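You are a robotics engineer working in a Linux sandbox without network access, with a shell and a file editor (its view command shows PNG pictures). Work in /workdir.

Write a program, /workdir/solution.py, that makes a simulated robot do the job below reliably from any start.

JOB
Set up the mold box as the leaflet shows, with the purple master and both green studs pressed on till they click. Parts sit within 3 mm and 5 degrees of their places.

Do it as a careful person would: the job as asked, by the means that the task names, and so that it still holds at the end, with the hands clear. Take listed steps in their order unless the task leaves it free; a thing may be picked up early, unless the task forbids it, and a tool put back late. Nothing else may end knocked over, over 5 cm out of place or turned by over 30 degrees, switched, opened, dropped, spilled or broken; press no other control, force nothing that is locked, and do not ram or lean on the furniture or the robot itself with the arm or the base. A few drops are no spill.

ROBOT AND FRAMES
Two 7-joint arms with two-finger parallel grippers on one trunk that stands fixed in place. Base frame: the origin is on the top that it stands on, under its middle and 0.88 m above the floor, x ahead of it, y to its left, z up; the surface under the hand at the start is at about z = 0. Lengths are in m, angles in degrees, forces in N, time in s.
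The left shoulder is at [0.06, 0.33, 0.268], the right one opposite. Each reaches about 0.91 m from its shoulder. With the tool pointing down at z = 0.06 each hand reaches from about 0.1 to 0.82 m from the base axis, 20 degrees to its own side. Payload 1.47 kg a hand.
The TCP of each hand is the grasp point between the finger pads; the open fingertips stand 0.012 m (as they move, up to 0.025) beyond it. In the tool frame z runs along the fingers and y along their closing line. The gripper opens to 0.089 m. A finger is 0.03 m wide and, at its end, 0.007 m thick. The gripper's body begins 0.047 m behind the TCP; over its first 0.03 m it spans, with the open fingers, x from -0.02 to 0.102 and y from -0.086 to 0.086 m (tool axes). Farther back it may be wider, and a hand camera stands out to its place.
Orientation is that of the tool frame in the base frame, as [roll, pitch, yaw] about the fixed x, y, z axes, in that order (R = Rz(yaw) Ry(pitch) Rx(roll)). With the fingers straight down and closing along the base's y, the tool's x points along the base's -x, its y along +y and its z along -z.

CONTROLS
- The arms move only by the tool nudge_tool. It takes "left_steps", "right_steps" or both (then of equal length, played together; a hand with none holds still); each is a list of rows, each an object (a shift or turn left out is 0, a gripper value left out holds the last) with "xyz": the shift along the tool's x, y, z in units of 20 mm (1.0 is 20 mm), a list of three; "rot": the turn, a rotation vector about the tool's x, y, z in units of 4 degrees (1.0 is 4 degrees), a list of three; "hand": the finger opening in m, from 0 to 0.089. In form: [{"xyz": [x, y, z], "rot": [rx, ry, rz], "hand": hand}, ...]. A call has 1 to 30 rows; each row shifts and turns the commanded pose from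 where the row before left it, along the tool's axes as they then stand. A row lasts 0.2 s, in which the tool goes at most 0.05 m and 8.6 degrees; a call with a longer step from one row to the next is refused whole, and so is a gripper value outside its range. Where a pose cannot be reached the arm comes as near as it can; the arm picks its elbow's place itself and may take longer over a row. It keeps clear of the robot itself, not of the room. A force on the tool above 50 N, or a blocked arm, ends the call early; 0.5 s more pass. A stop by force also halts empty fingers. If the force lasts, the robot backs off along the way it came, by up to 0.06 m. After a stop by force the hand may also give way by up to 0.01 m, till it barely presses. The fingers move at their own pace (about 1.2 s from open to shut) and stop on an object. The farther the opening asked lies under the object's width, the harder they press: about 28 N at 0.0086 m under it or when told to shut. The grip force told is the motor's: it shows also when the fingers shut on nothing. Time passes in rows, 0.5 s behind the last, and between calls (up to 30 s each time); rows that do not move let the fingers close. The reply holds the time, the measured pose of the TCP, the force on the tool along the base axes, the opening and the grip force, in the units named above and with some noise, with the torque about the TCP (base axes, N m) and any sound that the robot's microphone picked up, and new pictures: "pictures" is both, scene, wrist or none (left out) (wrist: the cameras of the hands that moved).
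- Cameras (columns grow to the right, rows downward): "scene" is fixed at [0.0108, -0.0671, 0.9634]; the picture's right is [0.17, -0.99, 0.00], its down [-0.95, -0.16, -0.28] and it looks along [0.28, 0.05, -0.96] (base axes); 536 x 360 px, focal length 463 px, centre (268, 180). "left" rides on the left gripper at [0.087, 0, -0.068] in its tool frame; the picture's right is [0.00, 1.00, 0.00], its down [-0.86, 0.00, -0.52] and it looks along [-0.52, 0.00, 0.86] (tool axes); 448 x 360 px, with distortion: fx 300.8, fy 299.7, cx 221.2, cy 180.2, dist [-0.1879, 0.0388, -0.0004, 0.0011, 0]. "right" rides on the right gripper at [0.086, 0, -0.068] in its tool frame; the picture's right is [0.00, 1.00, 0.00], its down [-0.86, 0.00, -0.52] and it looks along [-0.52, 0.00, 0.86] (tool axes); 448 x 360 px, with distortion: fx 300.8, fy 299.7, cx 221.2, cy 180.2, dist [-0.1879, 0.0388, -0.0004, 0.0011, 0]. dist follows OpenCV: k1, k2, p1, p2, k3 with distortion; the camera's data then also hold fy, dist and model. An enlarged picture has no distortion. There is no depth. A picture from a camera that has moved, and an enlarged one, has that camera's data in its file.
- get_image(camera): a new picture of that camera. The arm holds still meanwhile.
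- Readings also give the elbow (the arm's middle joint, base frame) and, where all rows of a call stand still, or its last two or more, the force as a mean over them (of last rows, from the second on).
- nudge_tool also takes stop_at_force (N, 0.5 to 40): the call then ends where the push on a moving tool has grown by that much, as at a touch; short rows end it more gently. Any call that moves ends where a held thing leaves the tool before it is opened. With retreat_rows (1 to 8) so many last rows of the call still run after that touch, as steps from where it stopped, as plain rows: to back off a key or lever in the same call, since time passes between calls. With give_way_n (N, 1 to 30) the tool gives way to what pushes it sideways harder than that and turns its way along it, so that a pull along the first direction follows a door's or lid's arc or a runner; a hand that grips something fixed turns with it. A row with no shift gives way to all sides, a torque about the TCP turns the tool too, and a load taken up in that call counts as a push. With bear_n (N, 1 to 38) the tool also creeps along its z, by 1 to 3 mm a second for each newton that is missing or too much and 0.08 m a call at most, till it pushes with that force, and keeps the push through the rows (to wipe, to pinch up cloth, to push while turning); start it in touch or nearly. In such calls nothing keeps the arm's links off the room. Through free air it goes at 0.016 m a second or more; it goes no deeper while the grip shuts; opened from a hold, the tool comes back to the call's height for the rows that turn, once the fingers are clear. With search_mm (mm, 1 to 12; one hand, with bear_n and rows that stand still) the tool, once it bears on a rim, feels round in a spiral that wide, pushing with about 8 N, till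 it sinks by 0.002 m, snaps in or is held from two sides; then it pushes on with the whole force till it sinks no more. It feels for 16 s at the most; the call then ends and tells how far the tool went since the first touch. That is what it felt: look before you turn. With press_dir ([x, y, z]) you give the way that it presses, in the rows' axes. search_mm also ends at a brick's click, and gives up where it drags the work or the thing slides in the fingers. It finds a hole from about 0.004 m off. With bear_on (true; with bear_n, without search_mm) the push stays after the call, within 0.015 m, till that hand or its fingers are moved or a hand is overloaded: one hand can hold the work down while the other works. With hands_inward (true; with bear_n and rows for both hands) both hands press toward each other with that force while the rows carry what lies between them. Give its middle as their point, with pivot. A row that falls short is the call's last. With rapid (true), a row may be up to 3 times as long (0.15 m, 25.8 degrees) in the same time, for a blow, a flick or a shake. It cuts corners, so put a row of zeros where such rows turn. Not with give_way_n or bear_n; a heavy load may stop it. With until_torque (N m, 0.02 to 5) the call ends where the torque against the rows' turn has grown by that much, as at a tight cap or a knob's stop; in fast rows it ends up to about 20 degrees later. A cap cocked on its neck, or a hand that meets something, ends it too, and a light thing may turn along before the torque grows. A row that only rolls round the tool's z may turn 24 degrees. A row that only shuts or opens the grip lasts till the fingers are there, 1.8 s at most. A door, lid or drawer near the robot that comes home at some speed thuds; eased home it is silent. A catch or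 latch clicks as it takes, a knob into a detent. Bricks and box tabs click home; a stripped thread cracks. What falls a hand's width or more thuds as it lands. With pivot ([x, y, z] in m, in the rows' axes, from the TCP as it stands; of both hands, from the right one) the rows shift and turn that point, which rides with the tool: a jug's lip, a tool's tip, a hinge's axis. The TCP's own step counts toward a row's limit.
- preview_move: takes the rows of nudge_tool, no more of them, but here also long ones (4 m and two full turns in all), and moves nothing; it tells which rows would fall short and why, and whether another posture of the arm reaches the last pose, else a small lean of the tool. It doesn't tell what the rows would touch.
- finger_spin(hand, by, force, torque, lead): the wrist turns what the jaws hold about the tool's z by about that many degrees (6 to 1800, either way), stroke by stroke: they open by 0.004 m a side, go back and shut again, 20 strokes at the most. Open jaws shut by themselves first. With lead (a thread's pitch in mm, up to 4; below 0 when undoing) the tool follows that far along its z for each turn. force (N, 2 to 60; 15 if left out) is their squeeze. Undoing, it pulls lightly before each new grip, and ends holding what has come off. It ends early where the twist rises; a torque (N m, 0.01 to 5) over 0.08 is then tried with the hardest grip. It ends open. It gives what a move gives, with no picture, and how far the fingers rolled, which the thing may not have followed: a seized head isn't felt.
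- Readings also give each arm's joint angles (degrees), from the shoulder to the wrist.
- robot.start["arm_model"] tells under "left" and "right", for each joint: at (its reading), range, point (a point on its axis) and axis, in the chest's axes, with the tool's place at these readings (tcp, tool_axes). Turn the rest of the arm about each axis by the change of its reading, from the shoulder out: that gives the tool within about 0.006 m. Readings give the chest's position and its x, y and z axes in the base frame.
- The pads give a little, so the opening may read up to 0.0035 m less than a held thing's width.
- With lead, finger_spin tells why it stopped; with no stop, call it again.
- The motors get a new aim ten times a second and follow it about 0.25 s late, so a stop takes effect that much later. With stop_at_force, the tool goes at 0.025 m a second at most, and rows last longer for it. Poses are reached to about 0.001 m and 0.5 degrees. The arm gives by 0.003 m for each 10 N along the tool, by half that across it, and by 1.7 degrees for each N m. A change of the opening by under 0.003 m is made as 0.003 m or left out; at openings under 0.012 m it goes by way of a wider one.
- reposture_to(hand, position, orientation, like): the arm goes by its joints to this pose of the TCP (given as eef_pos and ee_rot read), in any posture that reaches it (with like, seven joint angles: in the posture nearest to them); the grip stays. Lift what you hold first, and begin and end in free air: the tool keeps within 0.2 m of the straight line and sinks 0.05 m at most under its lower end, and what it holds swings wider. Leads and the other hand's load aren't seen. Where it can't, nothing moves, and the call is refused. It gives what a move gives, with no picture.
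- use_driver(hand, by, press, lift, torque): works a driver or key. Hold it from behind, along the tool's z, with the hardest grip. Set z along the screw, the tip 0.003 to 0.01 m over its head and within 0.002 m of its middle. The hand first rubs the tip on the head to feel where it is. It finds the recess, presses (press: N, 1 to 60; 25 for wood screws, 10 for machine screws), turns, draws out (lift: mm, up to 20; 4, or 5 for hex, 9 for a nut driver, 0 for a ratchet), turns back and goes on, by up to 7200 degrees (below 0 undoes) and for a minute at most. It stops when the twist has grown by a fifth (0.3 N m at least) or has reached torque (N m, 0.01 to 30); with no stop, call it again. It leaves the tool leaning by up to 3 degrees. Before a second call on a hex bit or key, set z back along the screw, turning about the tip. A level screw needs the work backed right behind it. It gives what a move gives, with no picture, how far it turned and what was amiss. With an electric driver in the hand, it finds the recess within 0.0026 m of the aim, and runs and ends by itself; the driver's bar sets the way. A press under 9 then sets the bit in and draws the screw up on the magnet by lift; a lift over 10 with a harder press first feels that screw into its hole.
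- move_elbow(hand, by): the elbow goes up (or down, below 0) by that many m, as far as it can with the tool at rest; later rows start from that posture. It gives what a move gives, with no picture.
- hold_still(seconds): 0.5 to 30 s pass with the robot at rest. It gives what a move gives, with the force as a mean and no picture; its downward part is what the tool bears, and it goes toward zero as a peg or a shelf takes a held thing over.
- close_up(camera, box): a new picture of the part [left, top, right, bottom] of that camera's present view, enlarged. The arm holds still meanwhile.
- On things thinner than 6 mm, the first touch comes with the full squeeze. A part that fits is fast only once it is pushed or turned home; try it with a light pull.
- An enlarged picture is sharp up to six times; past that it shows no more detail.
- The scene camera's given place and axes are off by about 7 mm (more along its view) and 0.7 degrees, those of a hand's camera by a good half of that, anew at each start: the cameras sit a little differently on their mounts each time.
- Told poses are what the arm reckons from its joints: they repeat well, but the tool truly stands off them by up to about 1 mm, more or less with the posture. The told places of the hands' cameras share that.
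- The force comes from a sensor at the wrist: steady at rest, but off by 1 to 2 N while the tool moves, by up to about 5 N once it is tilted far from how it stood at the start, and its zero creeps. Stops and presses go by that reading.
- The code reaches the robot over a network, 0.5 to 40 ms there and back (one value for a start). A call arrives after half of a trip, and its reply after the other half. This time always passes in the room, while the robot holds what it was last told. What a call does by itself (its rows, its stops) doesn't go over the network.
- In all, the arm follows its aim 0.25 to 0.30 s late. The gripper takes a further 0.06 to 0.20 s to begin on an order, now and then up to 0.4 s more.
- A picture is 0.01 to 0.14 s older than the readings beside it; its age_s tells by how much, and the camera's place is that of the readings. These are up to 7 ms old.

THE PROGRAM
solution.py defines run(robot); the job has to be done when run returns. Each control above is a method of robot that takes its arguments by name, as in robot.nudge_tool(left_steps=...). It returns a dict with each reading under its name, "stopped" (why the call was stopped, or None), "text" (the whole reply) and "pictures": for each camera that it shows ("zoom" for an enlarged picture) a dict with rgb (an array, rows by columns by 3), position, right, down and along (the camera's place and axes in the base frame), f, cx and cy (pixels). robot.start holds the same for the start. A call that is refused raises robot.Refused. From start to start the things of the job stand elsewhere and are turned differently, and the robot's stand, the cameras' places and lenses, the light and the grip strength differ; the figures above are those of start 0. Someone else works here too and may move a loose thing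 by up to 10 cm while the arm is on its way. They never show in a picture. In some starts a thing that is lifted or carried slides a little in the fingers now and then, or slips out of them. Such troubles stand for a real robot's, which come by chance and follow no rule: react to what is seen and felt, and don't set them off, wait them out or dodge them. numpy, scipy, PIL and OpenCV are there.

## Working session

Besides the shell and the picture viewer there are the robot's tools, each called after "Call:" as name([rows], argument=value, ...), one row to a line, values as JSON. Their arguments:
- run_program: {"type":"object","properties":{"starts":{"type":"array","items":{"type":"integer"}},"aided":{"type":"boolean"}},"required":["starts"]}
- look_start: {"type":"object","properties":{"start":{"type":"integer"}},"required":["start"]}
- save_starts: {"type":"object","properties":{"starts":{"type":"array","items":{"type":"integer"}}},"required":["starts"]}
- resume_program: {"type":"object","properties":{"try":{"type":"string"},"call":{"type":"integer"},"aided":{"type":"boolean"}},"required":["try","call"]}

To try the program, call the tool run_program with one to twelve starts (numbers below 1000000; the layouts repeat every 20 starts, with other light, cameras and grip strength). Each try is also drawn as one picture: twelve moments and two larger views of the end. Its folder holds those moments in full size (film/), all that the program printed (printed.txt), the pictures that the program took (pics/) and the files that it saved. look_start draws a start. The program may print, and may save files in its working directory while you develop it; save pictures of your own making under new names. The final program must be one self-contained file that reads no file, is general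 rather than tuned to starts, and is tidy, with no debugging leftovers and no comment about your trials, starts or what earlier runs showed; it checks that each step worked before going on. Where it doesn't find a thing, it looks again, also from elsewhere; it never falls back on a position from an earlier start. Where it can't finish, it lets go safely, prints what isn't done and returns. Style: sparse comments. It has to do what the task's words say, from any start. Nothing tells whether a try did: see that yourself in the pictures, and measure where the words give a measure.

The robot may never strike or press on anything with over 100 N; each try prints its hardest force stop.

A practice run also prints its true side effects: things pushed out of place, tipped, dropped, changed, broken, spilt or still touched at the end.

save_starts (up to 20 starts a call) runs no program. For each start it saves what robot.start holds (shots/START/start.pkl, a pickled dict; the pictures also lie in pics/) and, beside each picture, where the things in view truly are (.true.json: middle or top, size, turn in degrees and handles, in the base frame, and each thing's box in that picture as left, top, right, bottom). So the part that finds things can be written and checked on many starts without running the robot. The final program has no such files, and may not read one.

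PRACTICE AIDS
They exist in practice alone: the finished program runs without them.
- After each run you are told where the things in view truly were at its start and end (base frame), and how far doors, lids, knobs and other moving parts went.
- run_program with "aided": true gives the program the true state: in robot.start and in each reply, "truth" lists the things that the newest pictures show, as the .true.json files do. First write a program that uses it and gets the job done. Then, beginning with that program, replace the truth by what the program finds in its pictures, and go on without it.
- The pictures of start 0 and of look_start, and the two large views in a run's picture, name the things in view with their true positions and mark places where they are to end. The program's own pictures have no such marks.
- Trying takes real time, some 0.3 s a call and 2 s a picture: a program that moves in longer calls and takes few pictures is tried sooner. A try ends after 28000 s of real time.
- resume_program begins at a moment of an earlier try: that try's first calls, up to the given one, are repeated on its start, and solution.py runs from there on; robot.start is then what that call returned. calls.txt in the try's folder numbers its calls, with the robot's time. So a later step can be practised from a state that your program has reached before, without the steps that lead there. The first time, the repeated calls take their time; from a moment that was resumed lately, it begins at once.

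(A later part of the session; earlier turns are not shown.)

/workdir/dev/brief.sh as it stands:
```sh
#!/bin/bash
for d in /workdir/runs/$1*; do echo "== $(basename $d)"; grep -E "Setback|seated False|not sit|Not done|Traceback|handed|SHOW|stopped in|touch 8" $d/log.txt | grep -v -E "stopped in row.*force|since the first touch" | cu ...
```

Call:
run_program(starts=[150,151,152,153,154,155,156,157,158,159])

```text
start 150: the program ran to its end; ended at 504 s after 346 calls; force stops 0; side effects: none; picture: runs/047_start150/film.png
truly, at the start (base frame, m): grooved base middle [0.231, 0.007, 0.022], turned 83.0 degrees; blue wall middle [0.263, 0.267, 0.036], turned -2.0 degrees; orange wall middle [0.281, -0.184, 0.036], turned -2.0 degrees; blue wall middle [0.261, 0.207, 0.036], turned -2.0 degrees; orange wall middle [0.279, -0.244, 0.036], turned -2.0 degrees; paperweight master middle [0.282, -0.309, 0.014], turned -1.0 degrees; locating stud middle [0.137, 0.149, 0.007], turned -114.0 degrees; locating stud middle [0.298, -0.151, 0.016], turned 93.0 degrees; paint shaker rubber cup middle [0.453, 0.23, 0.082], slid to -0.0 (shut 0.0, open 0.004); mold box leaflet middle [0.516, -0.067, 0.133], turned -91.0 degrees; paint shaker middle [0.453, 0.23, 0.035], turned -90.0 degrees; mold making board middle [0.274, 0.012, 0.01], turned -92.0 degrees; ultraviolet lamp middle [0.418, -0.42, 0.048], turned -90.0 degrees; ultraviolet lamp start button middle [0.368, -0.485, 0.1], slid to -0.0 (shut 0.0, open 0.003); paint shaker cord middle [0.627, 0.167, 0.062]; ultraviolet lamp plug middle [0.672, -0.52, 0.24], turned -90.0 degrees
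truly, at the end (base frame, m): grooved base middle [0.231, 0.009, 0.022], turned 82.0 degrees; blue wall middle [0.271, 0.003, 0.048], turned 82.0 degrees; orange wall middle [0.226, -0.031, 0.048], turned -8.0 degrees; blue wall middle [0.191, 0.014, 0.048], turned -98.0 degrees; orange wall middle [0.237, 0.048, 0.048], turned -8.0 degrees; paperweight master middle [0.231, 0.009, 0.041], turned 59.0 degrees; locating stud middle [0.209, 0.037, 0.036], turned 53.0 degrees; locating stud middle [0.253, -0.02, 0.036], turned -65.0 degrees; ink bottle middle [0.568, -0.35, 0.578], turned -110.0 degrees; ink bottle middle [0.569, -0.304, 0.578], turned -58.0 degrees; ink bottle middle [0.565, -0.397, 0.578], turned -108.0 degrees; ink bottle middle [0.567, -0.252, 0.578], turned -100.0 degrees; ink bottle middle [0.567, -0.445, 0.578], turned -112.0 degrees; ink bottle middle [0.566, -0.493, 0.578], turned -91.0 degrees
truly, parts that move: paint shaker rubber cup slides from 0 (shut) to 4 (open) mm: -0 at the start, -0 to -0 on the way, -0 at the end; ultraviolet lamp start button slides from 0 (shut) to 3 (open) mm: -0 at the start, -0 to -0 on the way, -0 at the end; ultraviolet lamp tray slides from 0 (shut) to 130 (open) mm: 0 at the start, 0 to 0 on the way, 0 at the end; resin stirrer power switch turns from 0 (shut) to 40 (open) degrees: -0 at the start, -0 to -0 on the way, -0 at the end; resin bench first stack first drawer slides from 0 (shut) to 380 (open) mm: 0 at the start, 0 to 0 on the way, 0 at the end; resin stirrer paddle turns from 0 (shut) to 360 (open) degrees: 0 at the start, 0 to 0 on the way, 0 at the end
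The mold box is set up.
END calls 346 views 63 cpu 22

start 151: the program ran to its end; ended at 598 s after 392 calls; force stops 0; side effects: none; picture: runs/047_start151/film.png
truly, at the start (base frame, m): grooved base middle [0.302, 0.001, 0.022], turned -4.0 degrees; blue wall middle [0.26, 0.351, 0.036], turned -2.0 degrees; orange wall middle [0.276, -0.1, 0.036], turned -2.0 degrees; blue wall middle [0.258, 0.291, 0.036], turned -2.0 degrees; orange wall middle [0.274, -0.16, 0.036], turned -2.0 degrees; paperweight master middle [0.191, -0.01, 0.023], turned 98.0 degrees; locating stud middle [0.344, 0.182, 0.016], turned 112.0 degrees; locating stud middle [0.181, 0.074, 0.016], turned 75.0 degrees; ultraviolet lamp middle [0.418, -0.32, 0.048], turned -90.0 degrees; mold box leaflet middle [0.498, 0.026, 0.133], turned -89.0 degrees; ultraviolet lamp start button middle [0.368, -0.385, 0.1], slid to -0.0 (shut 0.0, open 0.003); ultraviolet lamp tray middle [0.375, -0.32, 0.019], slid to 0.0 (shut 0.0, open 0.13); paint shaker rubber cup middle [0.453, 0.33, 0.082], slid to -0.0 (shut 0.0, open 0.004); paint shaker plug middle [0.673, 0.25, 0.24], turned -90.0 degrees; ultraviolet lamp cord middle [0.625, -0.397, 0.061]; mold making board middle [0.27, 0.096, 0.01], turned -92.0 degrees
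truly, at the end (base frame, m): grooved base middle [0.303, 0.001, 0.022], turned -4.0 degrees; blue wall middle [0.306, 0.041, 0.048], turned -3.0 degrees; orange wall middle [0.343, -0.001, 0.048], turned -94.0 degrees; blue wall middle [0.301, -0.039, 0.048], turned -3.0 degrees; orange wall middle [0.263, 0.003, 0.048], turned 86.0 degrees; paperweight master middle [0.303, 0.001, 0.041], turned 113.0 degrees; locating stud middle [0.33, 0.025, 0.036], turned 84.0 degrees; locating stud middle [0.276, -0.023, 0.036], turned 90.0 degrees; ink bottle middle [0.567, -0.345, 0.578], turned -112.0 degrees; ink bottle middle [0.565, -0.297, 0.578], turned -108.0 degrees; ink bottle middle [0.566, -0.393, 0.578], turned -91.0 degrees; ink bottle middle [0.568, -0.25, 0.578], turned -110.0 degrees; ink bottle middle [0.569, -0.204, 0.578], turned -58.0 degrees; ink bottle middle [0.567, -0.152, 0.578], turned -100.0 degrees
truly, parts that move: ultraviolet lamp start button slides from 0 (shut) to 3 (open) mm: -0 at the start, -0 to -0 on the way, -0 at the end; ultraviolet lamp tray slides from 0 (shut) to 130 (open) mm: 0 at the start, 0 to 0 on the way, 0 at the end; paint shaker rubber cup slides from 0 (shut) to 4 (open) mm: -0 at the start, -0 to -0 on the way, -0 at the end; resin stirrer power switch turns from 0 (shut) to 40 (open) degrees: -0 at the start, -0 to -0 on the way, -0 at the end; resin stirrer paddle turns from 0 (shut) to 360 (open) degrees: 0 at the start, 0 to 0 on the way, 0 at the end
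The mold box is set up.
END calls 392 views 72 cpu 21

start 152: the program ran to its end; ended at 650 s after 429 calls; force stops 0; side effects: none; picture: runs/047_start152/film.png
truly, at the start (base frame, m): grooved base middle [0.269, -0.043, 0.022], turned -85.0 degrees; blue wall middle [0.213, 0.208, 0.036], turned 5.0 degrees; orange wall middle [0.284, -0.238, 0.036], turned 5.0 degrees; blue wall middle [0.218, 0.148, 0.036], turned 5.0 degrees; orange wall middle [0.289, -0.297, 0.036], turned 5.0 degrees; paperweight master middle [0.182, -0.241, 0.023], turned 43.0 degrees; locating stud middle [0.276, 0.079, 0.016], turned 78.0 degrees; locating stud middle [0.281, -0.268, 0.016], turned -19.0 degrees; paint shaker plug middle [0.673, 0.1, 0.24], turned -90.0 degrees; mold box leaflet middle [0.504, -0.115, 0.133], turned -92.0 degrees; ultraviolet lamp middle [0.418, -0.47, 0.048], turned -90.0 degrees; paint shaker rubber cup middle [0.453, 0.18, 0.082], slid to -0.0 (shut 0.0, open 0.004); ultraviolet lamp start button middle [0.368, -0.535, 0.1], slid to -0.0 (shut 0.0, open 0.003); paint shaker cord middle [0.627, 0.117, 0.062]; ultraviolet lamp tray middle [0.375, -0.47, 0.019], slid to 0.0 (shut 0.0, open 0.13); paint shaker middle [0.453, 0.18, 0.035], turned -90.0 degrees
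truly, at the end (base frame, m): grooved base middle [0.269, -0.044, 0.022], turned -85.0 degrees; blue wall middle [0.309, -0.041, 0.048], turned -85.0 degrees; orange wall middle [0.272, -0.084, 0.048], turned 5.0 degrees; blue wall middle [0.229, -0.047, 0.048], turned -85.0 degrees; orange wall middle [0.266, -0.004, 0.048], turned 5.0 degrees; paperweight master middle [0.269, -0.044, 0.041], turned 73.0 degrees; locating stud middle [0.241, -0.021, 0.036], turned 125.0 degrees; locating stud middle [0.296, -0.067, 0.036], turned -88.0 degrees; ink bottle middle [0.567, -0.302, 0.578], turned -100.0 degrees; ink bottle middle [0.569, -0.353, 0.578], turned -58.0 degrees; ink bottle middle [0.568, -0.4, 0.578], turned -110.0 degrees; ink bottle middle [0.565, -0.447, 0.578], turned -108.0 degrees; ink bottle middle [0.567, -0.495, 0.578], turned -112.0 degrees; ink bottle middle [0.567, -0.543, 0.578], turned -91.0 degrees
truly, parts that move: paint shaker rubber cup slides from 0 (shut) to 4 (open) mm: -0 at the start, -0 to -0 on the way, -0 at the end; ultraviolet lamp start button slides from 0 (shut) to 3 (open) mm: -0 at the start, -0 to -0 on the way, -0 at the end; ultraviolet lamp tray slides from 0 (shut) to 130 (open) mm: 0 at the start, 0 to 0 on the way, 0 at the end; resin stirrer paddle turns from 0 (shut) to 360 (open) degrees: 0 at the start, 0 to 0 on the way, 0 at the end; resin stirrer power switch turns from 0 (shut) to 40 (open) degrees: -0 at the start, -0 to -0 on the way, -0 at the end
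The mold box is set up.
END calls 429 views 78 cpu 50

start 153: the program ran to its end; ended at 453 s after 321 calls; force stops 0; side effects: none; picture: runs/047_start153/film.png
truly, at the start (base frame, m): grooved base middle [0.178, 0.125, 0.022], turned 11.0 degrees; blue wall middle [0.231, 0.32, 0.036], turned 3.0 degrees; orange wall middle [0.287, -0.128, 0.036], turned 3.0 degrees; blue wall middle [0.234, 0.26, 0.036], turned 3.0 degrees; orange wall middle [0.29, -0.188, 0.036], turned 3.0 degrees; paperweight master middle [0.199, 0.006, 0.023], turned -37.0 degrees; locating stud middle [0.305, 0.172, 0.016], turned -117.0 degrees; locating stud middle [0.176, -0.135, 0.016], turned 108.0 degrees; paint shaker rubber cup middle [0.453, 0.28, 0.082], slid to -0.0 (shut 0.0, open 0.004); paint shaker plug middle [0.673, 0.2, 0.24], turned -90.0 degrees; mold box leaflet middle [0.519, -0.02, 0.133], turned -87.0 degrees; paint shaker middle [0.453, 0.28, 0.035], turned -90.0 degrees; resin stirrer plug middle [0.673, 0.4, 0.24], turned -90.0 degrees; paint shaker cord middle [0.627, 0.217, 0.062]; resin stirrer power switch middle [0.399, 0.448, 0.035], turned to -0.0 degrees (shut 0.0, open 40.0); ultraviolet lamp middle [0.418, -0.37, 0.048], turned -90.0 degrees
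truly, at the end (base frame, m): grooved base middle [0.209, 0.127, 0.022], turned 15.0 degrees; blue wall middle [0.219, 0.089, 0.048], turned 15.0 degrees; orange wall middle [0.17, 0.117, 0.048], turned -75.0 degrees; blue wall middle [0.199, 0.166, 0.048], turned 15.0 degrees; orange wall middle [0.247, 0.138, 0.048], turned 105.0 degrees; paperweight master middle [0.209, 0.127, 0.041], turned 8.0 degrees; locating stud middle [0.227, 0.159, 0.036], turned -51.0 degrees; locating stud middle [0.19, 0.096, 0.036], turned -73.0 degrees; ink bottle middle [0.565, -0.347, 0.578], turned -108.0 degrees; ink bottle middle [0.568, -0.3, 0.578], turned -110.0 degrees; ink bottle middle [0.567, -0.395, 0.578], turned -112.0 degrees; ink bottle middle [0.569, -0.253, 0.578], turned -58.0 degrees; ink bottle middle [0.567, -0.443, 0.578], turned -91.0 degrees; ink bottle middle [0.567, -0.202, 0.578], turned -100.0 degrees
truly, parts that move: paint shaker rubber cup slides from 0 (shut) to 4 (open) mm: -0 at the start, -0 to -0 on the way, -0 at the end; resin stirrer power switch turns from 0 (shut) to 40 (open) degrees: -0 at the start, -0 to -0 on the way, -0 at the end; ultraviolet lamp tray slides from 0 (shut) to 130 (open) mm: 0 at the start, 0 to 0 on the way, 0 at the end; resin bench first stack first drawer slides from 0 (shut) to 380 (open) mm: 0 at the start, 0 to 0 on the way, 0 at the end; ultraviolet lamp start button slides from 0 (shut) to 3 (open) mm: -0 at the start, -0 to -0 on the way, -0 at the end; resin stirrer paddle turns from 0 (shut) to 360 (open) degrees: 0 at the start, 0 to 0 on the way, 0 at the end
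The mold box is set up.
END calls 321 views 62 cpu 16

start 154: the program ran to its end; ended at 824 s after 521 calls; force stops 0; side effects: none; picture: runs/047_start154/film.png
truly, at the start (base frame, m): grooved base middle [0.295, 0.099, 0.022], turned -91.0 degrees; blue wall middle [0.262, 0.355, 0.036], turned -1.0 degrees; orange wall middle [0.292, -0.095, 0.036], turned -1.0 degrees; blue wall middle [0.262, 0.295, 0.036], turned -1.0 degrees; orange wall middle [0.291, -0.155, 0.036], turned -1.0 degrees; paperweight master middle [0.171, 0.026, 0.021], turned 74.0 degrees; locating stud middle [0.331, 0.192, 0.016], turned 12.0 degrees; locating stud middle [0.254, 0.324, 0.016], turned 32.0 degrees; paint shaker rubber cup middle [0.453, 0.33, 0.082], slid to -0.0 (shut 0.0, open 0.004); mold box leaflet middle [0.528, 0.03, 0.133], turned -87.0 degrees; paint shaker middle [0.453, 0.33, 0.035], turned -90.0 degrees; ultraviolet lamp middle [0.418, -0.32, 0.048], turned -90.0 degrees; paint shaker cord middle [0.627, 0.267, 0.062]; mold making board middle [0.28, 0.1, 0.01], turned -91.0 degrees; ultraviolet lamp tray middle [0.375, -0.32, 0.019], slid to 0.0 (shut 0.0, open 0.13); ultraviolet lamp cord middle [0.625, -0.397, 0.061]
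truly, at the end (base frame, m): grooved base middle [0.295, 0.1, 0.022], turned -91.0 degrees; blue wall middle [0.335, 0.1, 0.048], turned -91.0 degrees; orange wall middle [0.295, 0.06, 0.048], turned 0.0 degrees; blue wall middle [0.255, 0.1, 0.048], turned 89.0 degrees; orange wall middle [0.296, 0.14, 0.048], turned 0.0 degrees; paperweight master middle [0.295, 0.1, 0.041], turned -2.0 degrees; locating stud middle [0.27, 0.125, 0.036], turned -116.0 degrees; locating stud middle [0.32, 0.074, 0.036], turned -75.0 degrees; ink bottle middle [0.565, -0.297, 0.578], turned -108.0 degrees; ink bottle middle [0.567, -0.345, 0.578], turned -112.0 degrees; ink bottle middle [0.566, -0.393, 0.578], turned -91.0 degrees; ink bottle middle [0.568, -0.25, 0.578], turned -110.0 degrees; ink bottle middle [0.569, -0.204, 0.578], turned -58.0 degrees; ink bottle middle [0.567, -0.152, 0.578], turned -100.0 degrees
truly, parts that move: paint shaker rubber cup slides from 0 (shut) to 4 (open) mm: -0 at the start, -0 to -0 on the way, -0 at the end; ultraviolet lamp tray slides from 0 (shut) to 130 (open) mm: 0 at the start, 0 to 0 on the way, 0 at the end; ultraviolet lamp start button slides from 0 (shut) to 3 (open) mm: -0 at the start, -0 to -0 on the way, -0 at the end; resin stirrer power switch turns from 0 (shut) to 40 (open) degrees: -0 at the start, -0 to -0 on the way, -0 at the end; resin stirrer paddle turns from 0 (shut) to 360 (open) degrees: 0 at the start, 0 to 0 on the way, 0 at the end
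The mold box is set up.
END calls 521 views 89 cpu 66

start 155: the program ran to its end; ended at 534 s after 365 calls; force stops 0; side effects: none; picture: runs/047_start155/film.png
truly, at the start (base frame, m): grooved base middle [0.238, -0.059, 0.022], turned 91.0 degrees; blue wall middle [0.26, 0.305, 0.036], turned -1.0 degrees; orange wall middle [0.285, -0.146, 0.036], turned -1.0 degrees; blue wall middle [0.259, 0.245, 0.036], turned -1.0 degrees; orange wall middle [0.284, -0.206, 0.036], turned -1.0 degrees; paperweight master middle [0.179, 0.075, 0.023], turned -129.0 degrees; locating stud middle [0.356, -0.071, 0.016], turned 30.0 degrees; locating stud middle [0.328, 0.2, 0.016], turned -4.0 degrees; ultraviolet lamp start button middle [0.368, -0.435, 0.1], slid to -0.0 (shut 0.0, open 0.003); ultraviolet lamp middle [0.418, -0.37, 0.048], turned -90.0 degrees; ultraviolet lamp tray middle [0.375, -0.37, 0.019], slid to 0.0 (shut 0.0, open 0.13); mold box leaflet middle [0.52, -0.013, 0.133], turned -88.0 degrees; paint shaker plug middle [0.673, 0.2, 0.24], turned -90.0 degrees; ultraviolet lamp cord middle [0.625, -0.447, 0.061]; felt wiping block middle [0.523, -0.57, 0.017], turned -90.0 degrees; paint shaker rubber cup middle [0.453, 0.28, 0.082], slid to -0.0 (shut 0.0, open 0.004)
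truly, at the end (base frame, m): grooved base middle [0.238, -0.059, 0.022], turned 91.0 degrees; blue wall middle [0.279, -0.058, 0.048], turned -90.0 degrees; orange wall middle [0.239, -0.099, 0.048], turned 1.0 degrees; blue wall middle [0.199, -0.059, 0.048], turned -90.0 degrees; orange wall middle [0.239, -0.019, 0.048], turned 1.0 degrees; paperweight master middle [0.238, -0.059, 0.041], turned -128.0 degrees; locating stud middle [0.213, -0.033, 0.036], turned 48.0 degrees; locating stud middle [0.264, -0.084, 0.036], turned 69.0 degrees; ink bottle middle [0.565, -0.347, 0.578], turned -108.0 degrees; ink bottle middle [0.568, -0.3, 0.578], turned -110.0 degrees; ink bottle middle [0.567, -0.395, 0.578], turned -112.0 degrees; ink bottle middle [0.569, -0.254, 0.578], turned -58.0 degrees; ink bottle middle [0.566, -0.443, 0.578], turned -91.0 degrees; ink bottle middle [0.567, -0.202, 0.578], turned -100.0 degrees
truly, parts that move: ultraviolet lamp start button slides from 0 (shut) to 3 (open) mm: -0 at the start, -0 to -0 on the way, -0 at the end; ultraviolet lamp tray slides from 0 (shut) to 130 (open) mm: 0 at the start, 0 to 0 on the way, 0 at the end; paint shaker rubber cup slides from 0 (shut) to 4 (open) mm: -0 at the start, -0 to -0 on the way, -0 at the end; resin stirrer power switch turns from 0 (shut) to 40 (open) degrees: -0 at the start, -0 to -0 on the way, -0 at the end; resin stirrer paddle turns from 0 (shut) to 360 (open) degrees: 0 at the start, 0 to 0 on the way, 0 at the end
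The mold box is set up.
END calls 365 views 66 cpu 29

start 156: the program ran to its end; ended at 591 s after 401 calls; force stops 0; side effects: none; picture: runs/047_start156/film.png
truly, at the start (base frame, m): grooved base middle [0.168, 0.1, 0.022], turned -86.0 degrees; blue wall middle [0.215, 0.345, 0.036], turned 0.0 degrees; orange wall middle [0.249, -0.105, 0.036], turned 0.0 degrees; blue wall middle [0.215, 0.285, 0.036], turned 0.0 degrees; orange wall middle [0.249, -0.165, 0.036], turned 0.0 degrees; paperweight master middle [0.257, -0.03, 0.023], turned 97.0 degrees; locating stud middle [0.269, 0.23, 0.016], turned -63.0 degrees; locating stud middle [0.229, 0.39, 0.007], turned 168.0 degrees; mold box leaflet middle [0.46, 0.041, 0.133], turned -90.0 degrees; ultraviolet lamp middle [0.368, -0.32, 0.048], turned -90.0 degrees; paint shaker rubber cup middle [0.403, 0.33, 0.082], slid to -0.0 (shut 0.0, open 0.004); paint shaker plug middle [0.623, 0.25, 0.24], turned -90.0 degrees; mold making board middle [0.235, 0.09, 0.01], turned -90.0 degrees; ultraviolet lamp tray middle [0.325, -0.32, 0.019], slid to 0.0 (shut 0.0, open 0.13); resin stirrer head middle [0.347, 0.55, 0.299], slid to 0.0 (shut 0.0, open 0.11); paint shaker middle [0.403, 0.33, 0.035], turned -90.0 degrees
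truly, at the end (base frame, m): grooved base middle [0.18, 0.099, 0.022], turned -85.0 degrees; blue wall middle [0.22, 0.103, 0.048], turned 95.0 degrees; orange wall middle [0.183, 0.06, 0.048], turned -175.0 degrees; blue wall middle [0.14, 0.096, 0.048], turned -85.0 degrees; orange wall middle [0.176, 0.139, 0.048], turned -175.0 degrees; paperweight master middle [0.18, 0.099, 0.041], turned 126.0 degrees; locating stud middle [0.153, 0.123, 0.036], turned -42.0 degrees; locating stud middle [0.208, 0.076, 0.036], turned -94.0 degrees; ink bottle middle [0.517, -0.345, 0.578], turned -112.0 degrees; ink bottle middle [0.515, -0.297, 0.578], turned -108.0 degrees; ink bottle middle [0.516, -0.393, 0.578], turned -91.0 degrees; ink bottle middle [0.518, -0.25, 0.578], turned -110.0 degrees; ink bottle middle [0.519, -0.204, 0.578], turned -58.0 degrees; ink bottle middle [0.517, -0.152, 0.578], turned -100.0 degrees
truly, parts that move: paint shaker rubber cup slides from 0 (shut) to 4 (open) mm: -0 at the start, -0 to -0 on the way, -0 at the end; ultraviolet lamp tray slides from 0 (shut) to 130 (open) mm: 0 at the start, 0 to 0 on the way, 0 at the end; resin stirrer head slides from 0 (shut) to 110 (open) mm: 0 at the start, 0 to 0 on the way, 0 at the end; resin stirrer paddle turns from 0 (shut) to 360 (open) degrees: 0 at the start, 0 to 0 on the way, 0 at the end; ultraviolet lamp start button slides from 0 (shut) to 3 (open) mm: -0 at the start, -0 to -0 on the way, -0 at the end; resin stirrer power switch turns from 0 (shut) to 40 (open) degrees: -0 at the start, -0 to -0 on the way, -0 at the end; resin bench first stack first drawer slides from 0 (shut) to 380 (open) mm: 0 at the start, 0 to 0 on the way, 0 at the end
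The mold box is set up.
END calls 401 views 71 cpu 32

start 157: the program ran to its end; ended at 510 s after 348 calls; force stops 0; side effects: none; picture: runs/047_start157/film.png
truly, at the start (base frame, m): grooved base middle [0.274, 0.112, 0.022], turned -92.0 degrees; blue wall middle [0.248, 0.368, 0.036], turned -2.0 degrees; orange wall middle [0.266, -0.083, 0.036], turned -2.0 degrees; blue wall middle [0.246, 0.308, 0.036], turned -2.0 degrees; orange wall middle [0.264, -0.143, 0.036], turned -2.0 degrees; paperweight master middle [0.314, -0.045, 0.023], turned 6.0 degrees; locating stud middle [0.209, 0.215, 0.016], turned 75.0 degrees; locating stud middle [0.292, 0.001, 0.016], turned -25.0 degrees; resin stirrer head middle [0.397, 0.55, 0.299], slid to 0.0 (shut 0.0, open 0.11); paint shaker rubber cup middle [0.453, 0.33, 0.082], slid to -0.0 (shut 0.0, open 0.004); resin stirrer paddle middle [0.348, 0.55, 0.184], turned to 0.0 degrees (shut 0.0, open 360.0); paint shaker plug middle [0.673, 0.25, 0.24], turned -90.0 degrees; paint shaker middle [0.453, 0.33, 0.035], turned -90.0 degrees; mold box leaflet middle [0.525, 0.045, 0.133], turned -89.0 degrees; resin stirrer plug middle [0.673, 0.45, 0.24], turned -90.0 degrees; resin stirrer power switch middle [0.399, 0.498, 0.035], turned to -0.0 degrees (shut 0.0, open 40.0)
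truly, at the end (base frame, m): grooved base middle [0.274, 0.112, 0.022], turned -92.0 degrees; blue wall middle [0.314, 0.111, 0.048], turned -92.0 degrees; orange wall middle [0.273, 0.072, 0.048], turned -2.0 degrees; blue wall middle [0.234, 0.113, 0.048], turned 88.0 degrees; orange wall middle [0.276, 0.152, 0.048], turned 178.0 degrees; paperweight master middle [0.274, 0.112, 0.041], turned 21.0 degrees; locating stud middle [0.299, 0.086, 0.036], turned -70.0 degrees; locating stud middle [0.25, 0.139, 0.036], turned -89.0 degrees; ink bottle middle [0.565, -0.297, 0.578], turned -108.0 degrees; ink bottle middle [0.567, -0.345, 0.578], turned -112.0 degrees; ink bottle middle [0.566, -0.393, 0.578], turned -91.0 degrees; ink bottle middle [0.568, -0.25, 0.578], turned -110.0 degrees; ink bottle middle [0.569, -0.204, 0.578], turned -58.0 degrees; ink bottle middle [0.567, -0.152, 0.578], turned -100.0 degrees
truly, parts that move: resin stirrer head slides from 0 (shut) to 110 (open) mm: 0 at the start, 0 to 0 on the way, 0 at the end; paint shaker rubber cup slides from 0 (shut) to 4 (open) mm: -0 at the start, -0 to -0 on the way, -0 at the end; resin stirrer paddle turns from 0 (shut) to 360 (open) degrees: 0 at the start, 0 to 0 on the way, 0 at the end; resin stirrer power switch turns from 0 (shut) to 40 (open) degrees: -0 at the start, -0 to -0 on the way, -0 at the end; ultraviolet lamp tray slides from 0 (shut) to 130 (open) mm: 0 at the start, 0 to 0 on the way, 0 at the end; ultraviolet lamp start button slides from 0 (shut) to 3 (open) mm: -0 at the start, -0 to -0 on the way, -0 at the end
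The mold box is set up.
END calls 348 views 60 cpu 17

start 158: the program ran to its end; ended at 513 s after 352 calls; force stops 0; side effects: none; picture: runs/047_start158/film.png
truly, at the start (base frame, m): grooved base middle [0.31, 0.018, 0.022], turned 17.0 degrees; blue wall middle [0.265, 0.245, 0.036], turned 0.0 degrees; orange wall middle [0.299, -0.205, 0.036], turned 0.0 degrees; blue wall middle [0.265, 0.185, 0.036], turned 0.0 degrees; orange wall middle [0.299, -0.265, 0.036], turned 0.0 degrees; paperweight master middle [0.188, -0.2, 0.023], turned -56.0 degrees; locating stud middle [0.232, -0.148, 0.016], turned 65.0 degrees; ultraviolet lamp middle [0.418, -0.42, 0.048], turned -90.0 degrees; ultraviolet lamp start button middle [0.368, -0.485, 0.1], slid to -0.0 (shut 0.0, open 0.003); paint shaker plug middle [0.673, 0.15, 0.24], turned -90.0 degrees; mold box leaflet middle [0.505, -0.07, 0.133], turned -90.0 degrees; paint shaker rubber cup middle [0.453, 0.23, 0.082], slid to -0.0 (shut 0.0, open 0.004); ultraviolet lamp tray middle [0.375, -0.42, 0.019], slid to 0.0 (shut 0.0, open 0.13); paint shaker middle [0.453, 0.23, 0.035], turned -90.0 degrees; resin stirrer head middle [0.396, 0.45, 0.299], slid to 0.0 (shut 0.0, open 0.11); mold making board middle [0.285, -0.01, 0.01], turned -90.0 degrees
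truly, at the end (base frame, m): grooved base middle [0.308, 0.016, 0.022], turned 17.0 degrees; blue wall middle [0.32, -0.023, 0.048], turned 17.0 degrees; orange wall middle [0.27, 0.004, 0.048], turned -73.0 degrees; blue wall middle [0.297, 0.054, 0.048], turned 17.0 degrees; orange wall middle [0.347, 0.027, 0.048], turned -73.0 degrees; paperweight master middle [0.308, 0.016, 0.041], turned -39.0 degrees; locating stud middle [0.291, -0.016, 0.036], turned 2.0 degrees; locating stud middle [0.326, 0.048, 0.036], turned -132.0 degrees; ink bottle middle [0.568, -0.35, 0.578], turned -110.0 degrees; ink bottle middle [0.569, -0.304, 0.578], turned -58.0 degrees; ink bottle middle [0.565, -0.397, 0.578], turned -108.0 degrees; ink bottle middle [0.567, -0.252, 0.578], turned -100.0 degrees; ink bottle middle [0.567, -0.445, 0.578], turned -112.0 degrees; ink bottle middle [0.566, -0.493, 0.578], turned -91.0 degrees; resin stirrer head middle [0.396, 0.45, 0.299], slid to 0.0 (shut 0.0, open 0.11)
truly, parts that move: ultraviolet lamp start button slides from 0 (shut) to 3 (open) mm: -0 at the start, -0 to -0 on the way, -0 at the end; paint shaker rubber cup slides from 0 (shut) to 4 (open) mm: -0 at the start, -0 to -0 on the way, -0 at the end; ultraviolet lamp tray slides from 0 (shut) to 130 (open) mm: 0 at the start, 0 to 0 on the way, 0 at the end; resin stirrer head slides from 0 (shut) to 110 (open) mm: 0 at the start, 0 to 0 on the way, 0 at the end; resin stirrer paddle turns from 0 (shut) to 360 (open) degrees: 0 at the start, 0 to 0 on the way, 0 at the end; resin stirrer power switch turns from 0 (shut) to 40 (open) degrees: -0 at the start, -0 to -0 on the way, -0 at the end
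The mold box is set up.
END calls 352 views 63 cpu 28

start 159: the program ran to its end; ended at 502 s after 345 calls; force stops 0; side effects: none; picture: runs/047_start159/film.png
truly, at the start (base frame, m): grooved base middle [0.229, 0.046, 0.022], turned -109.0 degrees; blue wall middle [0.215, 0.295, 0.036], turned 0.0 degrees; orange wall middle [0.249, -0.155, 0.036], turned 0.0 degrees; blue wall middle [0.215, 0.235, 0.036], turned 0.0 degrees; orange wall middle [0.249, -0.215, 0.036], turned 0.0 degrees; paperweight master middle [0.191, -0.104, 0.023], turned 111.0 degrees; locating stud middle [0.203, 0.212, 0.016], turned -104.0 degrees; locating stud middle [0.343, -0.113, 0.007], turned 25.0 degrees; paint shaker plug middle [0.623, 0.2, 0.24], turned -90.0 degrees; paint shaker rubber cup middle [0.403, 0.28, 0.082], slid to -0.0 (shut 0.0, open 0.004); mold box leaflet middle [0.455, -0.02, 0.133], turned -90.0 degrees; paint shaker cord middle [0.577, 0.217, 0.062]; ultraviolet lamp middle [0.368, -0.37, 0.048], turned -90.0 degrees; paint shaker middle [0.403, 0.28, 0.035], turned -90.0 degrees; ultraviolet lamp start button middle [0.318, -0.435, 0.1], slid to -0.0 (shut 0.0, open 0.003); resin stirrer plug middle [0.623, 0.4, 0.24], turned -90.0 degrees
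truly, at the end (base frame, m): grooved base middle [0.229, 0.046, 0.022], turned -109.0 degrees; blue wall middle [0.267, 0.034, 0.048], turned 71.0 degrees; orange wall middle [0.216, 0.009, 0.048], turned -19.0 degrees; blue wall middle [0.191, 0.059, 0.048], turned 71.0 degrees; orange wall middle [0.242, 0.084, 0.048], turned -19.0 degrees; paperweight master middle [0.229, 0.046, 0.041], turned 171.0 degrees; locating stud middle [0.213, 0.079, 0.036], turned -52.0 degrees; locating stud middle [0.245, 0.014, 0.036], turned -52.0 degrees; ink bottle middle [0.515, -0.347, 0.578], turned -108.0 degrees; ink bottle middle [0.518, -0.3, 0.578], turned -110.0 degrees; ink bottle middle [0.517, -0.395, 0.578], turned -112.0 degrees; ink bottle middle [0.519, -0.254, 0.578], turned -58.0 degrees; ink bottle middle [0.516, -0.443, 0.578], turned -91.0 degrees; ink bottle middle [0.517, -0.202, 0.578], turned -100.0 degrees; resin stirrer head middle [0.346, 0.5, 0.299], slid to 0.0 (shut 0.0, open 0.11)
truly, parts that move: paint shaker rubber cup slides from 0 (shut) to 4 (open) mm: -0 at the start, -0 to -0 on the way, -0 at the end; ultraviolet lamp start button slides from 0 (shut) to 3 (open) mm: -0 at the start, -0 to -0 on the way, -0 at the end; ultraviolet lamp tray slides from 0 (shut) to 130 (open) mm: 0 at the start, 0 to 0 on the way, 0 at the end; resin stirrer paddle turns from 0 (shut) to 360 (open) degrees: 0 at the start, 0 to 0 on the way, 0 at the end; resin stirrer power switch turns from 0 (shut) to 40 (open) degrees: -0 at the start, -0 to -0 on the way, -0 at the end; resin stirrer head slides from 0 (shut) to 110 (open) mm: 0 at the start, 0 to 0 on the way, 0 at the end
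The mold box is set up.
END calls 345 views 63 cpu 28
```

```bash
cd /workdir/dev; ./brief.sh 047; grep -l leant /workdir/runs/047*/log.txt; ls /workdir/runs/047_start150; ls *.py | tr '\n' ' '
```

```text
== 047_start150
   refused 0 picks 10 wall-touches 4
== 047_start151
Setback: the blue wall slipped out of the fingers
  handed over #277 right 0.006
  seated False drift 0.0 [1] orange [0.2624 0.0037 0.0474] tilt 0 az -94 | no truth
   refused 0 picks 11 wall-touches 4
== 047_start152
Setback: the fingers missed the stud
Setback: the stud slipped out of the fingers
   refused 0 picks 13 wall-touches 4
== 047_start153
   refused 0 picks 9 wall-touches 4
== 047_start154
Setback: the stud is not where it was
Setback: the stud is not where it was
      #298 nudge_tool ['stopped in row 7 (right hand): the held thing left the tool; the commanded pose is now the measured one']
Setback: the blue wall slipped out of the fingers
Setback: the blue wall slipped out of the fingers
  handed over #397 left 0.0059
   refused 0 picks 13 wall-touches 4
== 047_start155
   refused 0 picks 11 wall-touches 6
== 047_start156
Setback: out of reach
Setback: out of reach
   refused 0 picks 12 wall-touches 5
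== 047_start157
   refused 0 picks 9 wall-touches 4
== 047_start158
   refused 5 picks 10 wall-touches 4
== 047_start159
   refused 0 picks 10 wall-touches 4
calls.txt
film
film.png
log.txt
moves.txt
pics
printed.txt
solution.py
start.pkl
states.pkl
views.pkl
cal1.py carve.py carve2.py carve3.py collect.py data.py e.py e1.py e2.py e3.py ed.py endcheck.py exp_common.py fake.py fk.py kin0.py lib0.py main.py mont.py off.py probe.py rect.py rj.py sim.py t1.py t10.py t11.py t12.py t13.py t14.py t15.py t16.py t17.py t18.py t19.py t2.py t20.py t21.py t22.py t23.py t24.py t25.py t26.py t27.py t28.py t29.py t3.py t30.py t31.py t32.py t33.py t34.py t35.py t4.py t5.py t6.py t7.py t8.py t9.py tail.py truth.py vw.py x_drop.py x_gap.py x_res.py x_slip.py x_tmp.py x_wrist.py 
```

```bash
cd /workdir/dev; cat src/3_vision.py
```

```text
def white_balance(rgb):
    """Channel gains that make the table cloth grey."""
    pixels = cv2.blur(rgb, (3, 3)).reshape(-1, 3) + 1.0
    gains = np.ones(3)
    for limit in (0.3, 0.15, 0.1):
        shown = pixels * gains
        top = shown.max(1)
        pale = (1 - shown.min(1) / top < limit) & (top > np.median(top)) & (pixels.max(1) < 250)
        if pale.sum() > 500:
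            white = np.median(pixels[pale] / pixels[pale].mean(1, keepdims=True), 0)
            gains = 1 / white
    return gains


def colour_mask(rgb, kind):
    r, g, b = np.moveaxis(np.log(rgb + 4), -1, 0)
    red, blue = r - g, b - g
    if kind == 'master':
        return (red + 0.55 * blue > 0.22) & (blue > 0.25 * red - 0.14) & (red > 0.12)
    if kind == 'stud':
        # Its dark mirror image in the base is less green.
        return (red + 0.5 * blue < np.interp(rgb[..., 1], (40, 70), (-0.42, -0.27))) & (blue < 0.25 * red) & (red < -0.08)
    if kind == 'blue':
        return (blue - 0.2 * red > 0.28) & (red < 0.02)
    if kind == 'orange':
        sheen = (rgb[..., 0] > 180) & (rgb[..., 0] - rgb[..., 1] > 46) & (blue < 0)
        shade = (rgb[..., 0] > 95) & (red > 0.49) & (red < 0.68) & (blue < -0.25)
        glare = (rgb[..., 0] > 150) & (red > 0.14) & (blue < -0.03) & (blue > -1.15 * red)
        return sheen | glare | shade | (blue + 0.7 * np.maximum(red - 0.5, 0) < -0.64) & (red > 0.33)
    return (red > 0.1) & (red < 0.5) & (blue < -0.15) & (blue > -0.7)


class Lens:
    def __init__(self, picture):
        f = picture['f']
        self.K = np.array([[f, 0, picture['cx'] - 0.5], [0, picture.get('fy', f), picture['cy'] - 0.5], [0, 0, 1]])
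        self.dist = np.array(picture.get('dist', np.zeros(5)), float)

    def pixels(self, local):
        k1, k2, p1, p2, k3 = self.dist
        x, y = np.moveaxis(local[..., :2] / np.maximum(local[..., 2:], 1e-3), -1, 0)
        rr = x * x + y * y
        radial = 1 + rr * (k1 + rr * (k2 + rr * k3))
        bent = np.stack([x * radial + 2 * p1 * x * y + p2 * (rr + 2 * x * x),
                         y * radial + 2 * p2 * x * y + p1 * (rr + 2 * y * y)], -1)
        return bent * self.K[[0, 1], [0, 1]] + self.K[:2, 2]

    def rays(self, pixels):
        enough = (cv2.TERM_CRITERIA_COUNT, 20, 0)
        flat = cv2.undistortPointsIter(np.reshape(pixels, (-1, 1, 2)).astype(float), self.K, self.dist, None, None, enough)
        return np.c_[flat[:, 0], np.ones(len(flat))]


class View:
    """A hand camera's picture with its place in the room."""

    def __init__(self, picture, arm):
        self.arm, self.lens, self.tool = arm, Lens(picture), arm.pose
        self.rgb = cv2.GaussianBlur((picture['rgb'] * arm.gains).astype(np.float32), (0, 0), 0.7)
        self.rgb *= 200 / np.percentile(self.rgb.max(-1), 90)
        axes = np.transpose([picture['right'], picture['down'], picture['along']])
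        self.told = pose(picture['position'], Rotation.from_matrix(axes).as_matrix())
        free = np.zeros(self.rgb.shape[:2], np.uint8)
        free[3:-3, 3:-3] = 1
        spheres = finger_spheres(arm.opening)
        local = carry(np.linalg.inv(self.T) @ self.tool, spheres[:, :3])
        for (u, v), size in zip(self.lens.pixels(local), self.lens.K[0, 0] * (spheres[:, 3] + 0.002) / local[:, 2]):
            cv2.circle(free, (int(np.clip(u, -9e3, 9e3)), int(np.clip(v, -9e3, 9e3))), int(size), 0, -1)
        self.free = free > 0

    @property
    def T(self):
        return self.told @ self.arm.mount

    @property
    def eye(self):
        return self.T[:3, 3]

    def pixels(self, points):
        return self.lens.pixels(carry(np.linalg.inv(self.T), points))

    def on_plane(self, pixels, z):
        rays = self.lens.rays(pixels) @ self.T[:3, :3].T
        return self.eye + rays * ((z - self.eye[2]) / np.minimum(rays[:, 2], -1e-3))[:, None]

    def lacks(self, part, others):
        """Whether the part's place is in plain sight and shows nothing of its colour."""
        corners = self.pixels(carry(part.T, OUTLINES[part.kind]))
        left, top = np.maximum(corners.min(0) - 4, 0).astype(int)
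        right, bottom = np.maximum(corners.max(0) + 5, 0).astype(int)
        window = np.s_[top:bottom, left:right]
        free = self.free[window]
        if not free.size or free.mean() < 0.97 or sight_gap(self.eye, part.p[None], others)[0] < 0.003:
            return False
        return colour_mask(self.rgb[window], part.kind).mean() < 0.03

    def cover(self, parts, scale):
        """The pixels that some parts, enlarged about their middles, take up."""
        cover = np.zeros(self.free.shape, np.uint8)
        for part in parts:
            corners = self.pixels(carry(part.T, OUTLINES[part.kind] * scale))
            if np.abs(corners).max() < 3000:
                cv2.fillConvexPoly(cover, cv2.convexHull(corners.astype(np.int32)), 1)
        return cover

    def share_on(self, outline, parts, scale):
        """The share of an outline that lies on some parts."""
        u, v = outline.astype(int).T
        return np.mean(cv2.dilate(self.cover(parts, scale), np.ones((11, 11)))[v, u] > 0)

    def without(self, parts):
        """This view with some parts greyed out, so that they cannot merge with another of their colour."""
        view, cover = copy.copy(self), self.cover(parts, 1.45 if parts and parts[0].kind == 'stud' else (1.12, 2, 1.12))
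        view.rgb = np.where(cover[..., None], np.float32(128), self.rgb)
        view.free = self.free & (cv2.dilate(cover, np.ones((7, 7))) == 0)
        return view

    def hole_shade(self, part):
        """How bright the middle of a round part's upper end is, against the ring about it."""
        up = part.T[:3, 2] * np.sign(part.T[2, 2])
        circle = np.array([(math.cos(a), math.sin(a), 0) for a in np.arange(0, 6.2, 0.26)])
        middle, ring = (self.pixels(part.p + HALF[part.kind][2] * up + r * circle).astype(np.float32)[None]
                        for r in (0.0015, HALF[part.kind][0] * 0.3 + 0.0033))
        grey = self.rgb.max(-1)
        return np.median(cv2.remap(grey, middle, None, cv2.INTER_LINEAR)) / np.median(cv2.remap(grey, ring, None, cv2.INTER_LINEAR) + 1)

    def colour_share(self, kind, points):
        where = self.pixels(points).astype(np.float32)[None]
        return colour_mask(cv2.remap(self.rgb, where, None, cv2.INTER_LINEAR), kind).mean()

    def shows_standing(self, wall):
        return not wall.astray and self.colour_share(wall.kind, carry(wall.T, np.linspace((-0.05, 0, 0.022), (0.05, 0, 0.022)))) > 0.7

    def shows_inverted(self, part):
        """Above 0 where the hole or the slots are seen at the other end than the part's pose has them."""
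        if part.kind not in WALLS:
            return (0.72 - self.hole_shade(part)) * np.sign(part.T[2, 2])
        slots = np.array([(x, 0, z) for x in (-0.04, 0.04) for z in np.linspace(0.008, 0.022, 8)])
        upper, lower = (self.colour_share(part.kind, carry(part.T, slots * side)) for side in (1, -1))
        return upper - lower if part.kind == 'blue' else lower - upper

    def from_above(self, centre, half, cell):
        """The picture laid onto the level plane through `centre`; rows run along x."""
        x, y = (centre[i] + np.arange(-half[i], half[i], cell) for i in (0, 1))
        grid = np.stack(np.broadcast_arrays(x[:, None], y[None], centre[2]), -1)
        where = np.clip(self.pixels(grid), -10, 9e3).astype(np.float32)
        seen = cv2.remap(self.free.astype(np.uint8), where, None, cv2.INTER_NEAREST) > 0
        return cv2.remap(self.rgb, where, None, cv2.INTER_LINEAR), seen, grid

    def blobs(self, kind, z, grain=3):
        """Patches of a part's colour as (place at height z, area in square metres, outline in pixels)."""
        speck = cv2.getStructuringElement(cv2.MORPH_ELLIPSE, (grain, grain))
        mask = cv2.morphologyEx(colour_mask(self.rgb, kind).astype(np.uint8), cv2.MORPH_OPEN, speck)
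        found = []
        for contour in cv2.findContours(mask, cv2.RETR_EXTERNAL, cv2.CHAIN_APPROX_NONE)[0]:
            moments = cv2.moments(cv2.convexHull(contour))
            if moments['m00'] > 12:
                place = self.on_plane([moments['m10'] / moments['m00'], moments['m01'] / moments['m00']], z)[0]
                scale = carry(np.linalg.inv(self.T), place)[2] / self.lens.K[0, 0]
                found.append((place, moments['m00'] * scale ** 2, contour[:, 0]))
        return found

    def tangents(self, outline, place, others):
        """Planes (normal, offset, spread) through the camera that touch an outline where nothing hides it."""
        rays = self.lens.rays(outline)
        angles = np.radians(np.arange(3, 360, 7.5))
        ways = np.c_[np.cos(angles), np.sin(angles)]
        reach = ways @ rays[:, :2].T
        touch = reach.argmax(1)
        normals = np.c_[ways, -reach.max(1)] @ self.T[:3, :3].T
        normals /= np.linalg.norm(normals, axis=1, keepdims=True)
        u, v = np.round(outline[touch]).astype(int).T
        sights = rays[touch] @ self.T[:3, :3].T
        ends = self.eye + sights * (sights @ (place - self.eye) / np.sum(sights ** 2, 1))[:, None]
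        usable = self.free[v, u] & (sight_gap(self.eye, ends, others) > 0.0015)
        pixel = np.linalg.norm(ends - self.eye, axis=1) / self.lens.K[0, 0]
        return np.c_[normals, normals @ self.eye + 0.9 * pixel, np.maximum(0.0004, pixel)][usable]


def sight_gap(eye, points, solids):
    """How near the lines of sight to some points pass the solids."""
    back = eye - points
    back /= np.linalg.norm(back, axis=1, keepdims=True)
    samples = points[:, None] + np.arange(0.006, 0.11, 0.003)[:, None] * back[:, None]
    return distance(solids, samples).min(1)


def fit_outline(kind, planes, place, slack):
    """Fits a pose place(x) to tangent planes; `slack` is the spread allowed for each x. Gives the pose and its misfit."""
    slack = np.array(slack)
    start = place(0 * slack)
    if kind in WALLS and len(slack) == 3 and tilt_of(start) < 15:
        # A standing wall's foot is hidden or tinted by what it stands in.
        corners = carry(start, OUTLINES[kind])
        planes = planes[corners[(planes[:, :3] @ corners.T).argmax(1), 2] > start[2, 3]]
        if len(planes) < 6:
            return start, np.inf

    def misses(x):
        T = place(x * slack)
        return ((planes[:, :3] @ carry(T, OUTLINES[kind]).T).max(1) - planes[:, 3]) / planes[:, 4]

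    x = np.zeros(len(slack))
    for loss in ('soft_l1', 'cauchy'):
        x = least_squares(lambda x: np.r_[misses(x), x], x, loss=loss, max_nfev=40).x
    return place(x * slack), float(np.mean(np.log1p(misses(x) ** 2)))


def fit_free(kind, planes, centre, starts):
    """Best free pose of a part, from several starting orientations."""
    slack = (0.03, 0.03, 0.015, 60, 60, 30)[:6 if kind in WALLS else 5]
    fits = [fit_outline(kind, planes, lambda x, R=R: pose(centre + x[:3], R @ turn('xyz'[:len(x) - 3], x[3:])), slack)
            for R in starts]
    return min(fits, key=lambda fit: fit[1] + 80 * min(0.004, abs(footing(Part(kind, fit[0])))))


def long_axis(view, outline, z):
    """The direction and the length of an outline that is laid onto a level plane."""
    ground = view.on_plane(outline, z)[:, :2]
    axis = np.linalg.svd(ground - ground.mean(0), full_matrices=False)[2][0]
    return azimuth(axis), np.ptp(ground @ axis)


def crossing_point(eyes, places):
    """The point nearest to the lines of sight from some eyes through some places."""
    across = [np.eye(3) - np.outer(ray, ray) / (ray @ ray) for ray in np.subtract(places, eyes)]
    return np.linalg.solve(sum(across), sum(A @ eye for A, eye in zip(across, eyes)))


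def fit_board(views, otherwise=None):
    """Pose of the rectangle that covers the most wood."""
    cell, centre, half = 0.001, (0.27, 0.03, BOARD_TOP), (0.3, 0.55)
    layers = [view.from_above(centre, half, cell) for view in views]
    wood = sum(np.where(colour_mask(rgb, 'wood'), 1.0, -0.3) * seen for rgb, seen, _ in layers).astype(np.float32)
    middle, best = (half[1] / cell, half[0] / cell), (0, None)
    for yaw in np.arange(-20, 20.1, 0.5):
        M = cv2.getRotationMatrix2D(middle, -yaw, 1)
        cover = cv2.blur(cv2.warpAffine(wood, M, wood.shape[::-1]), tuple(2 * round(h / cell) + 1 for h in BOARD_HALF[::-1]))
        row, column = np.unravel_index(cover.argmax(), cover.shape)
        if cover[row, column] > best[0]:
            x, y = turn('z', yaw)[:2, :2] @ [row * cell - half[0], column * cell - half[1]] + centre[:2]
            best = cover[row, column], level(x, y, 0, yaw)
    return best[1] if best[0] > 0.25 else otherwise


def find_dots(view, centre, half):
    """The base's coloured dots near a point, as (0 for blue or 1 for orange, place, pixel)."""
    cell = 0.0005
    rgb, seen, grid = view.from_above(centre, (half, half), cell)
    blueness = (rgb[..., 2] - rgb[..., 0]) / (rgb.max(-1) + 10)
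    radius = np.hypot(*np.mgrid[-18:19, -18:19]) * cell
    disc, ring = radius < 0.0038, (radius > 0.0068) & (radius < 0.009)

    def mean(image, kernel):
        return cv2.filter2D(image, -1, (kernel / kernel.sum()).astype(np.float32))

    around = mean(blueness, ring)
    unrest = np.sqrt(np.maximum(mean(blueness ** 2, ring) - around ** 2, 0))
    plain = (np.abs(around) < 0.22) & (cv2.erode(seen.astype(np.uint8), (radius < 0.0065).astype(np.uint8)) > 0)
    dots = []
    for colour, sign in enumerate((1, -1)):
        contrast = sign * (mean(blueness, disc) - around)
        score = np.where(plain, contrast - 1.5 * unrest, 0)
        for row, column in np.argwhere((score > 0.08) & (score == cv2.dilate(score, np.ones((21, 21))))):
            if min(row, column, len(score) - 1 - row, len(score) - 1 - column) < 18:
                continue
            window = np.s_[row - 18:row + 19, column - 18:column + 19]
            share = sign * (blueness[window] - around[row, column]) / contrast[row, column]
            weight = np.clip(2 * share - 0.5, 0, 1) * (radius < 0.0072)
            r, g, b = rgb[window][disc].mean(0)
            if 0.72 < weight.sum() * cell ** 2 / (np.pi * 0.005 ** 2) < 1.4 and min(r, b) * 0.95 < g < max(r, b):
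                place = np.average(grid[window].reshape(-1, 3), 0, weight.ravel())
                dots.append((colour, place, view.pixels(place)))
    return dots


def match_dots(dots, prior):
    """The base pose that explains the most dots, and {dot index: pixel}. One or two only count near the prior."""
    def matches(T, within):
        return {k: pixel for k, spot in enumerate(carry(T, DOTS)) for colour, place, pixel in dots
                if colour == k % 2 and np.linalg.norm(place - spot) < within}

    best = (1.0, prior, None if prior is None else matches(prior, 0.005))
    for (i, a), (j, b) in itertools.permutations(itertools.product(range(4), dots), 2):
        seen, known = b[1] - a[1], DOTS[j] - DOTS[i]
        if i >= j or (i % 2, j % 2) != (a[0], b[0]) or abs(np.linalg.norm(seen) / np.linalg.norm(known) - 1) > 0.12:
            continue
        R = turn('z', azimuth(seen) - azimuth(known))
        T = pose((a[1] + b[1] - R @ (DOTS[i] + DOTS[j])) / 2, R)
        matched = matches(T, 0.008)
        score = len(matched) - (1.5 if prior is None else min(1.5, np.linalg.norm(T[:2, 3] - prior[:2, 3]) / 0.012))
        if prior is not None and abs(wrap(azimuth(R[:, 0]) - azimuth(prior[:3, 0]))) > 90:
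            continue
        if score > best[0]:
            best = score, T, matched
    return best[1:]


def fit_base(sightings, guess, mount=None):
    """Base pose from dots seen in some views; with a mount, the camera's true seat on the hand is fitted too."""
    slack = np.r_[0.05, 0.05, 0.002 if mount is None else 0.0003, 30, 0.003, 0.003, 0.007, [0.008] * 3]

    def unpack(x):
        x = x * slack[:len(x)]
        return guess @ level(*x[:4]), None if mount is None else nudged(x[4:])

    def misses(x):
        base, seat = unpack(x)
        errors = []
        for view, matched in sightings:
            eye = view.T if seat is None else view.told @ seat
            local = carry(np.linalg.inv(eye) @ base, DOTS[list(matched)])
            off = view.lens.pixels(local) - list(matched.values())
            errors.append((off * local[:, 2:] / view.lens.K[0, 0]).ravel())
        return np.concatenate(errors)

    x = least_squares(lambda x: np.r_[np.arcsinh(misses(x) / 0.0003), x], np.zeros(4 if mount is None else 10)).x
    return *unpack(x), np.sqrt(np.mean(misses(x) ** 2))
```

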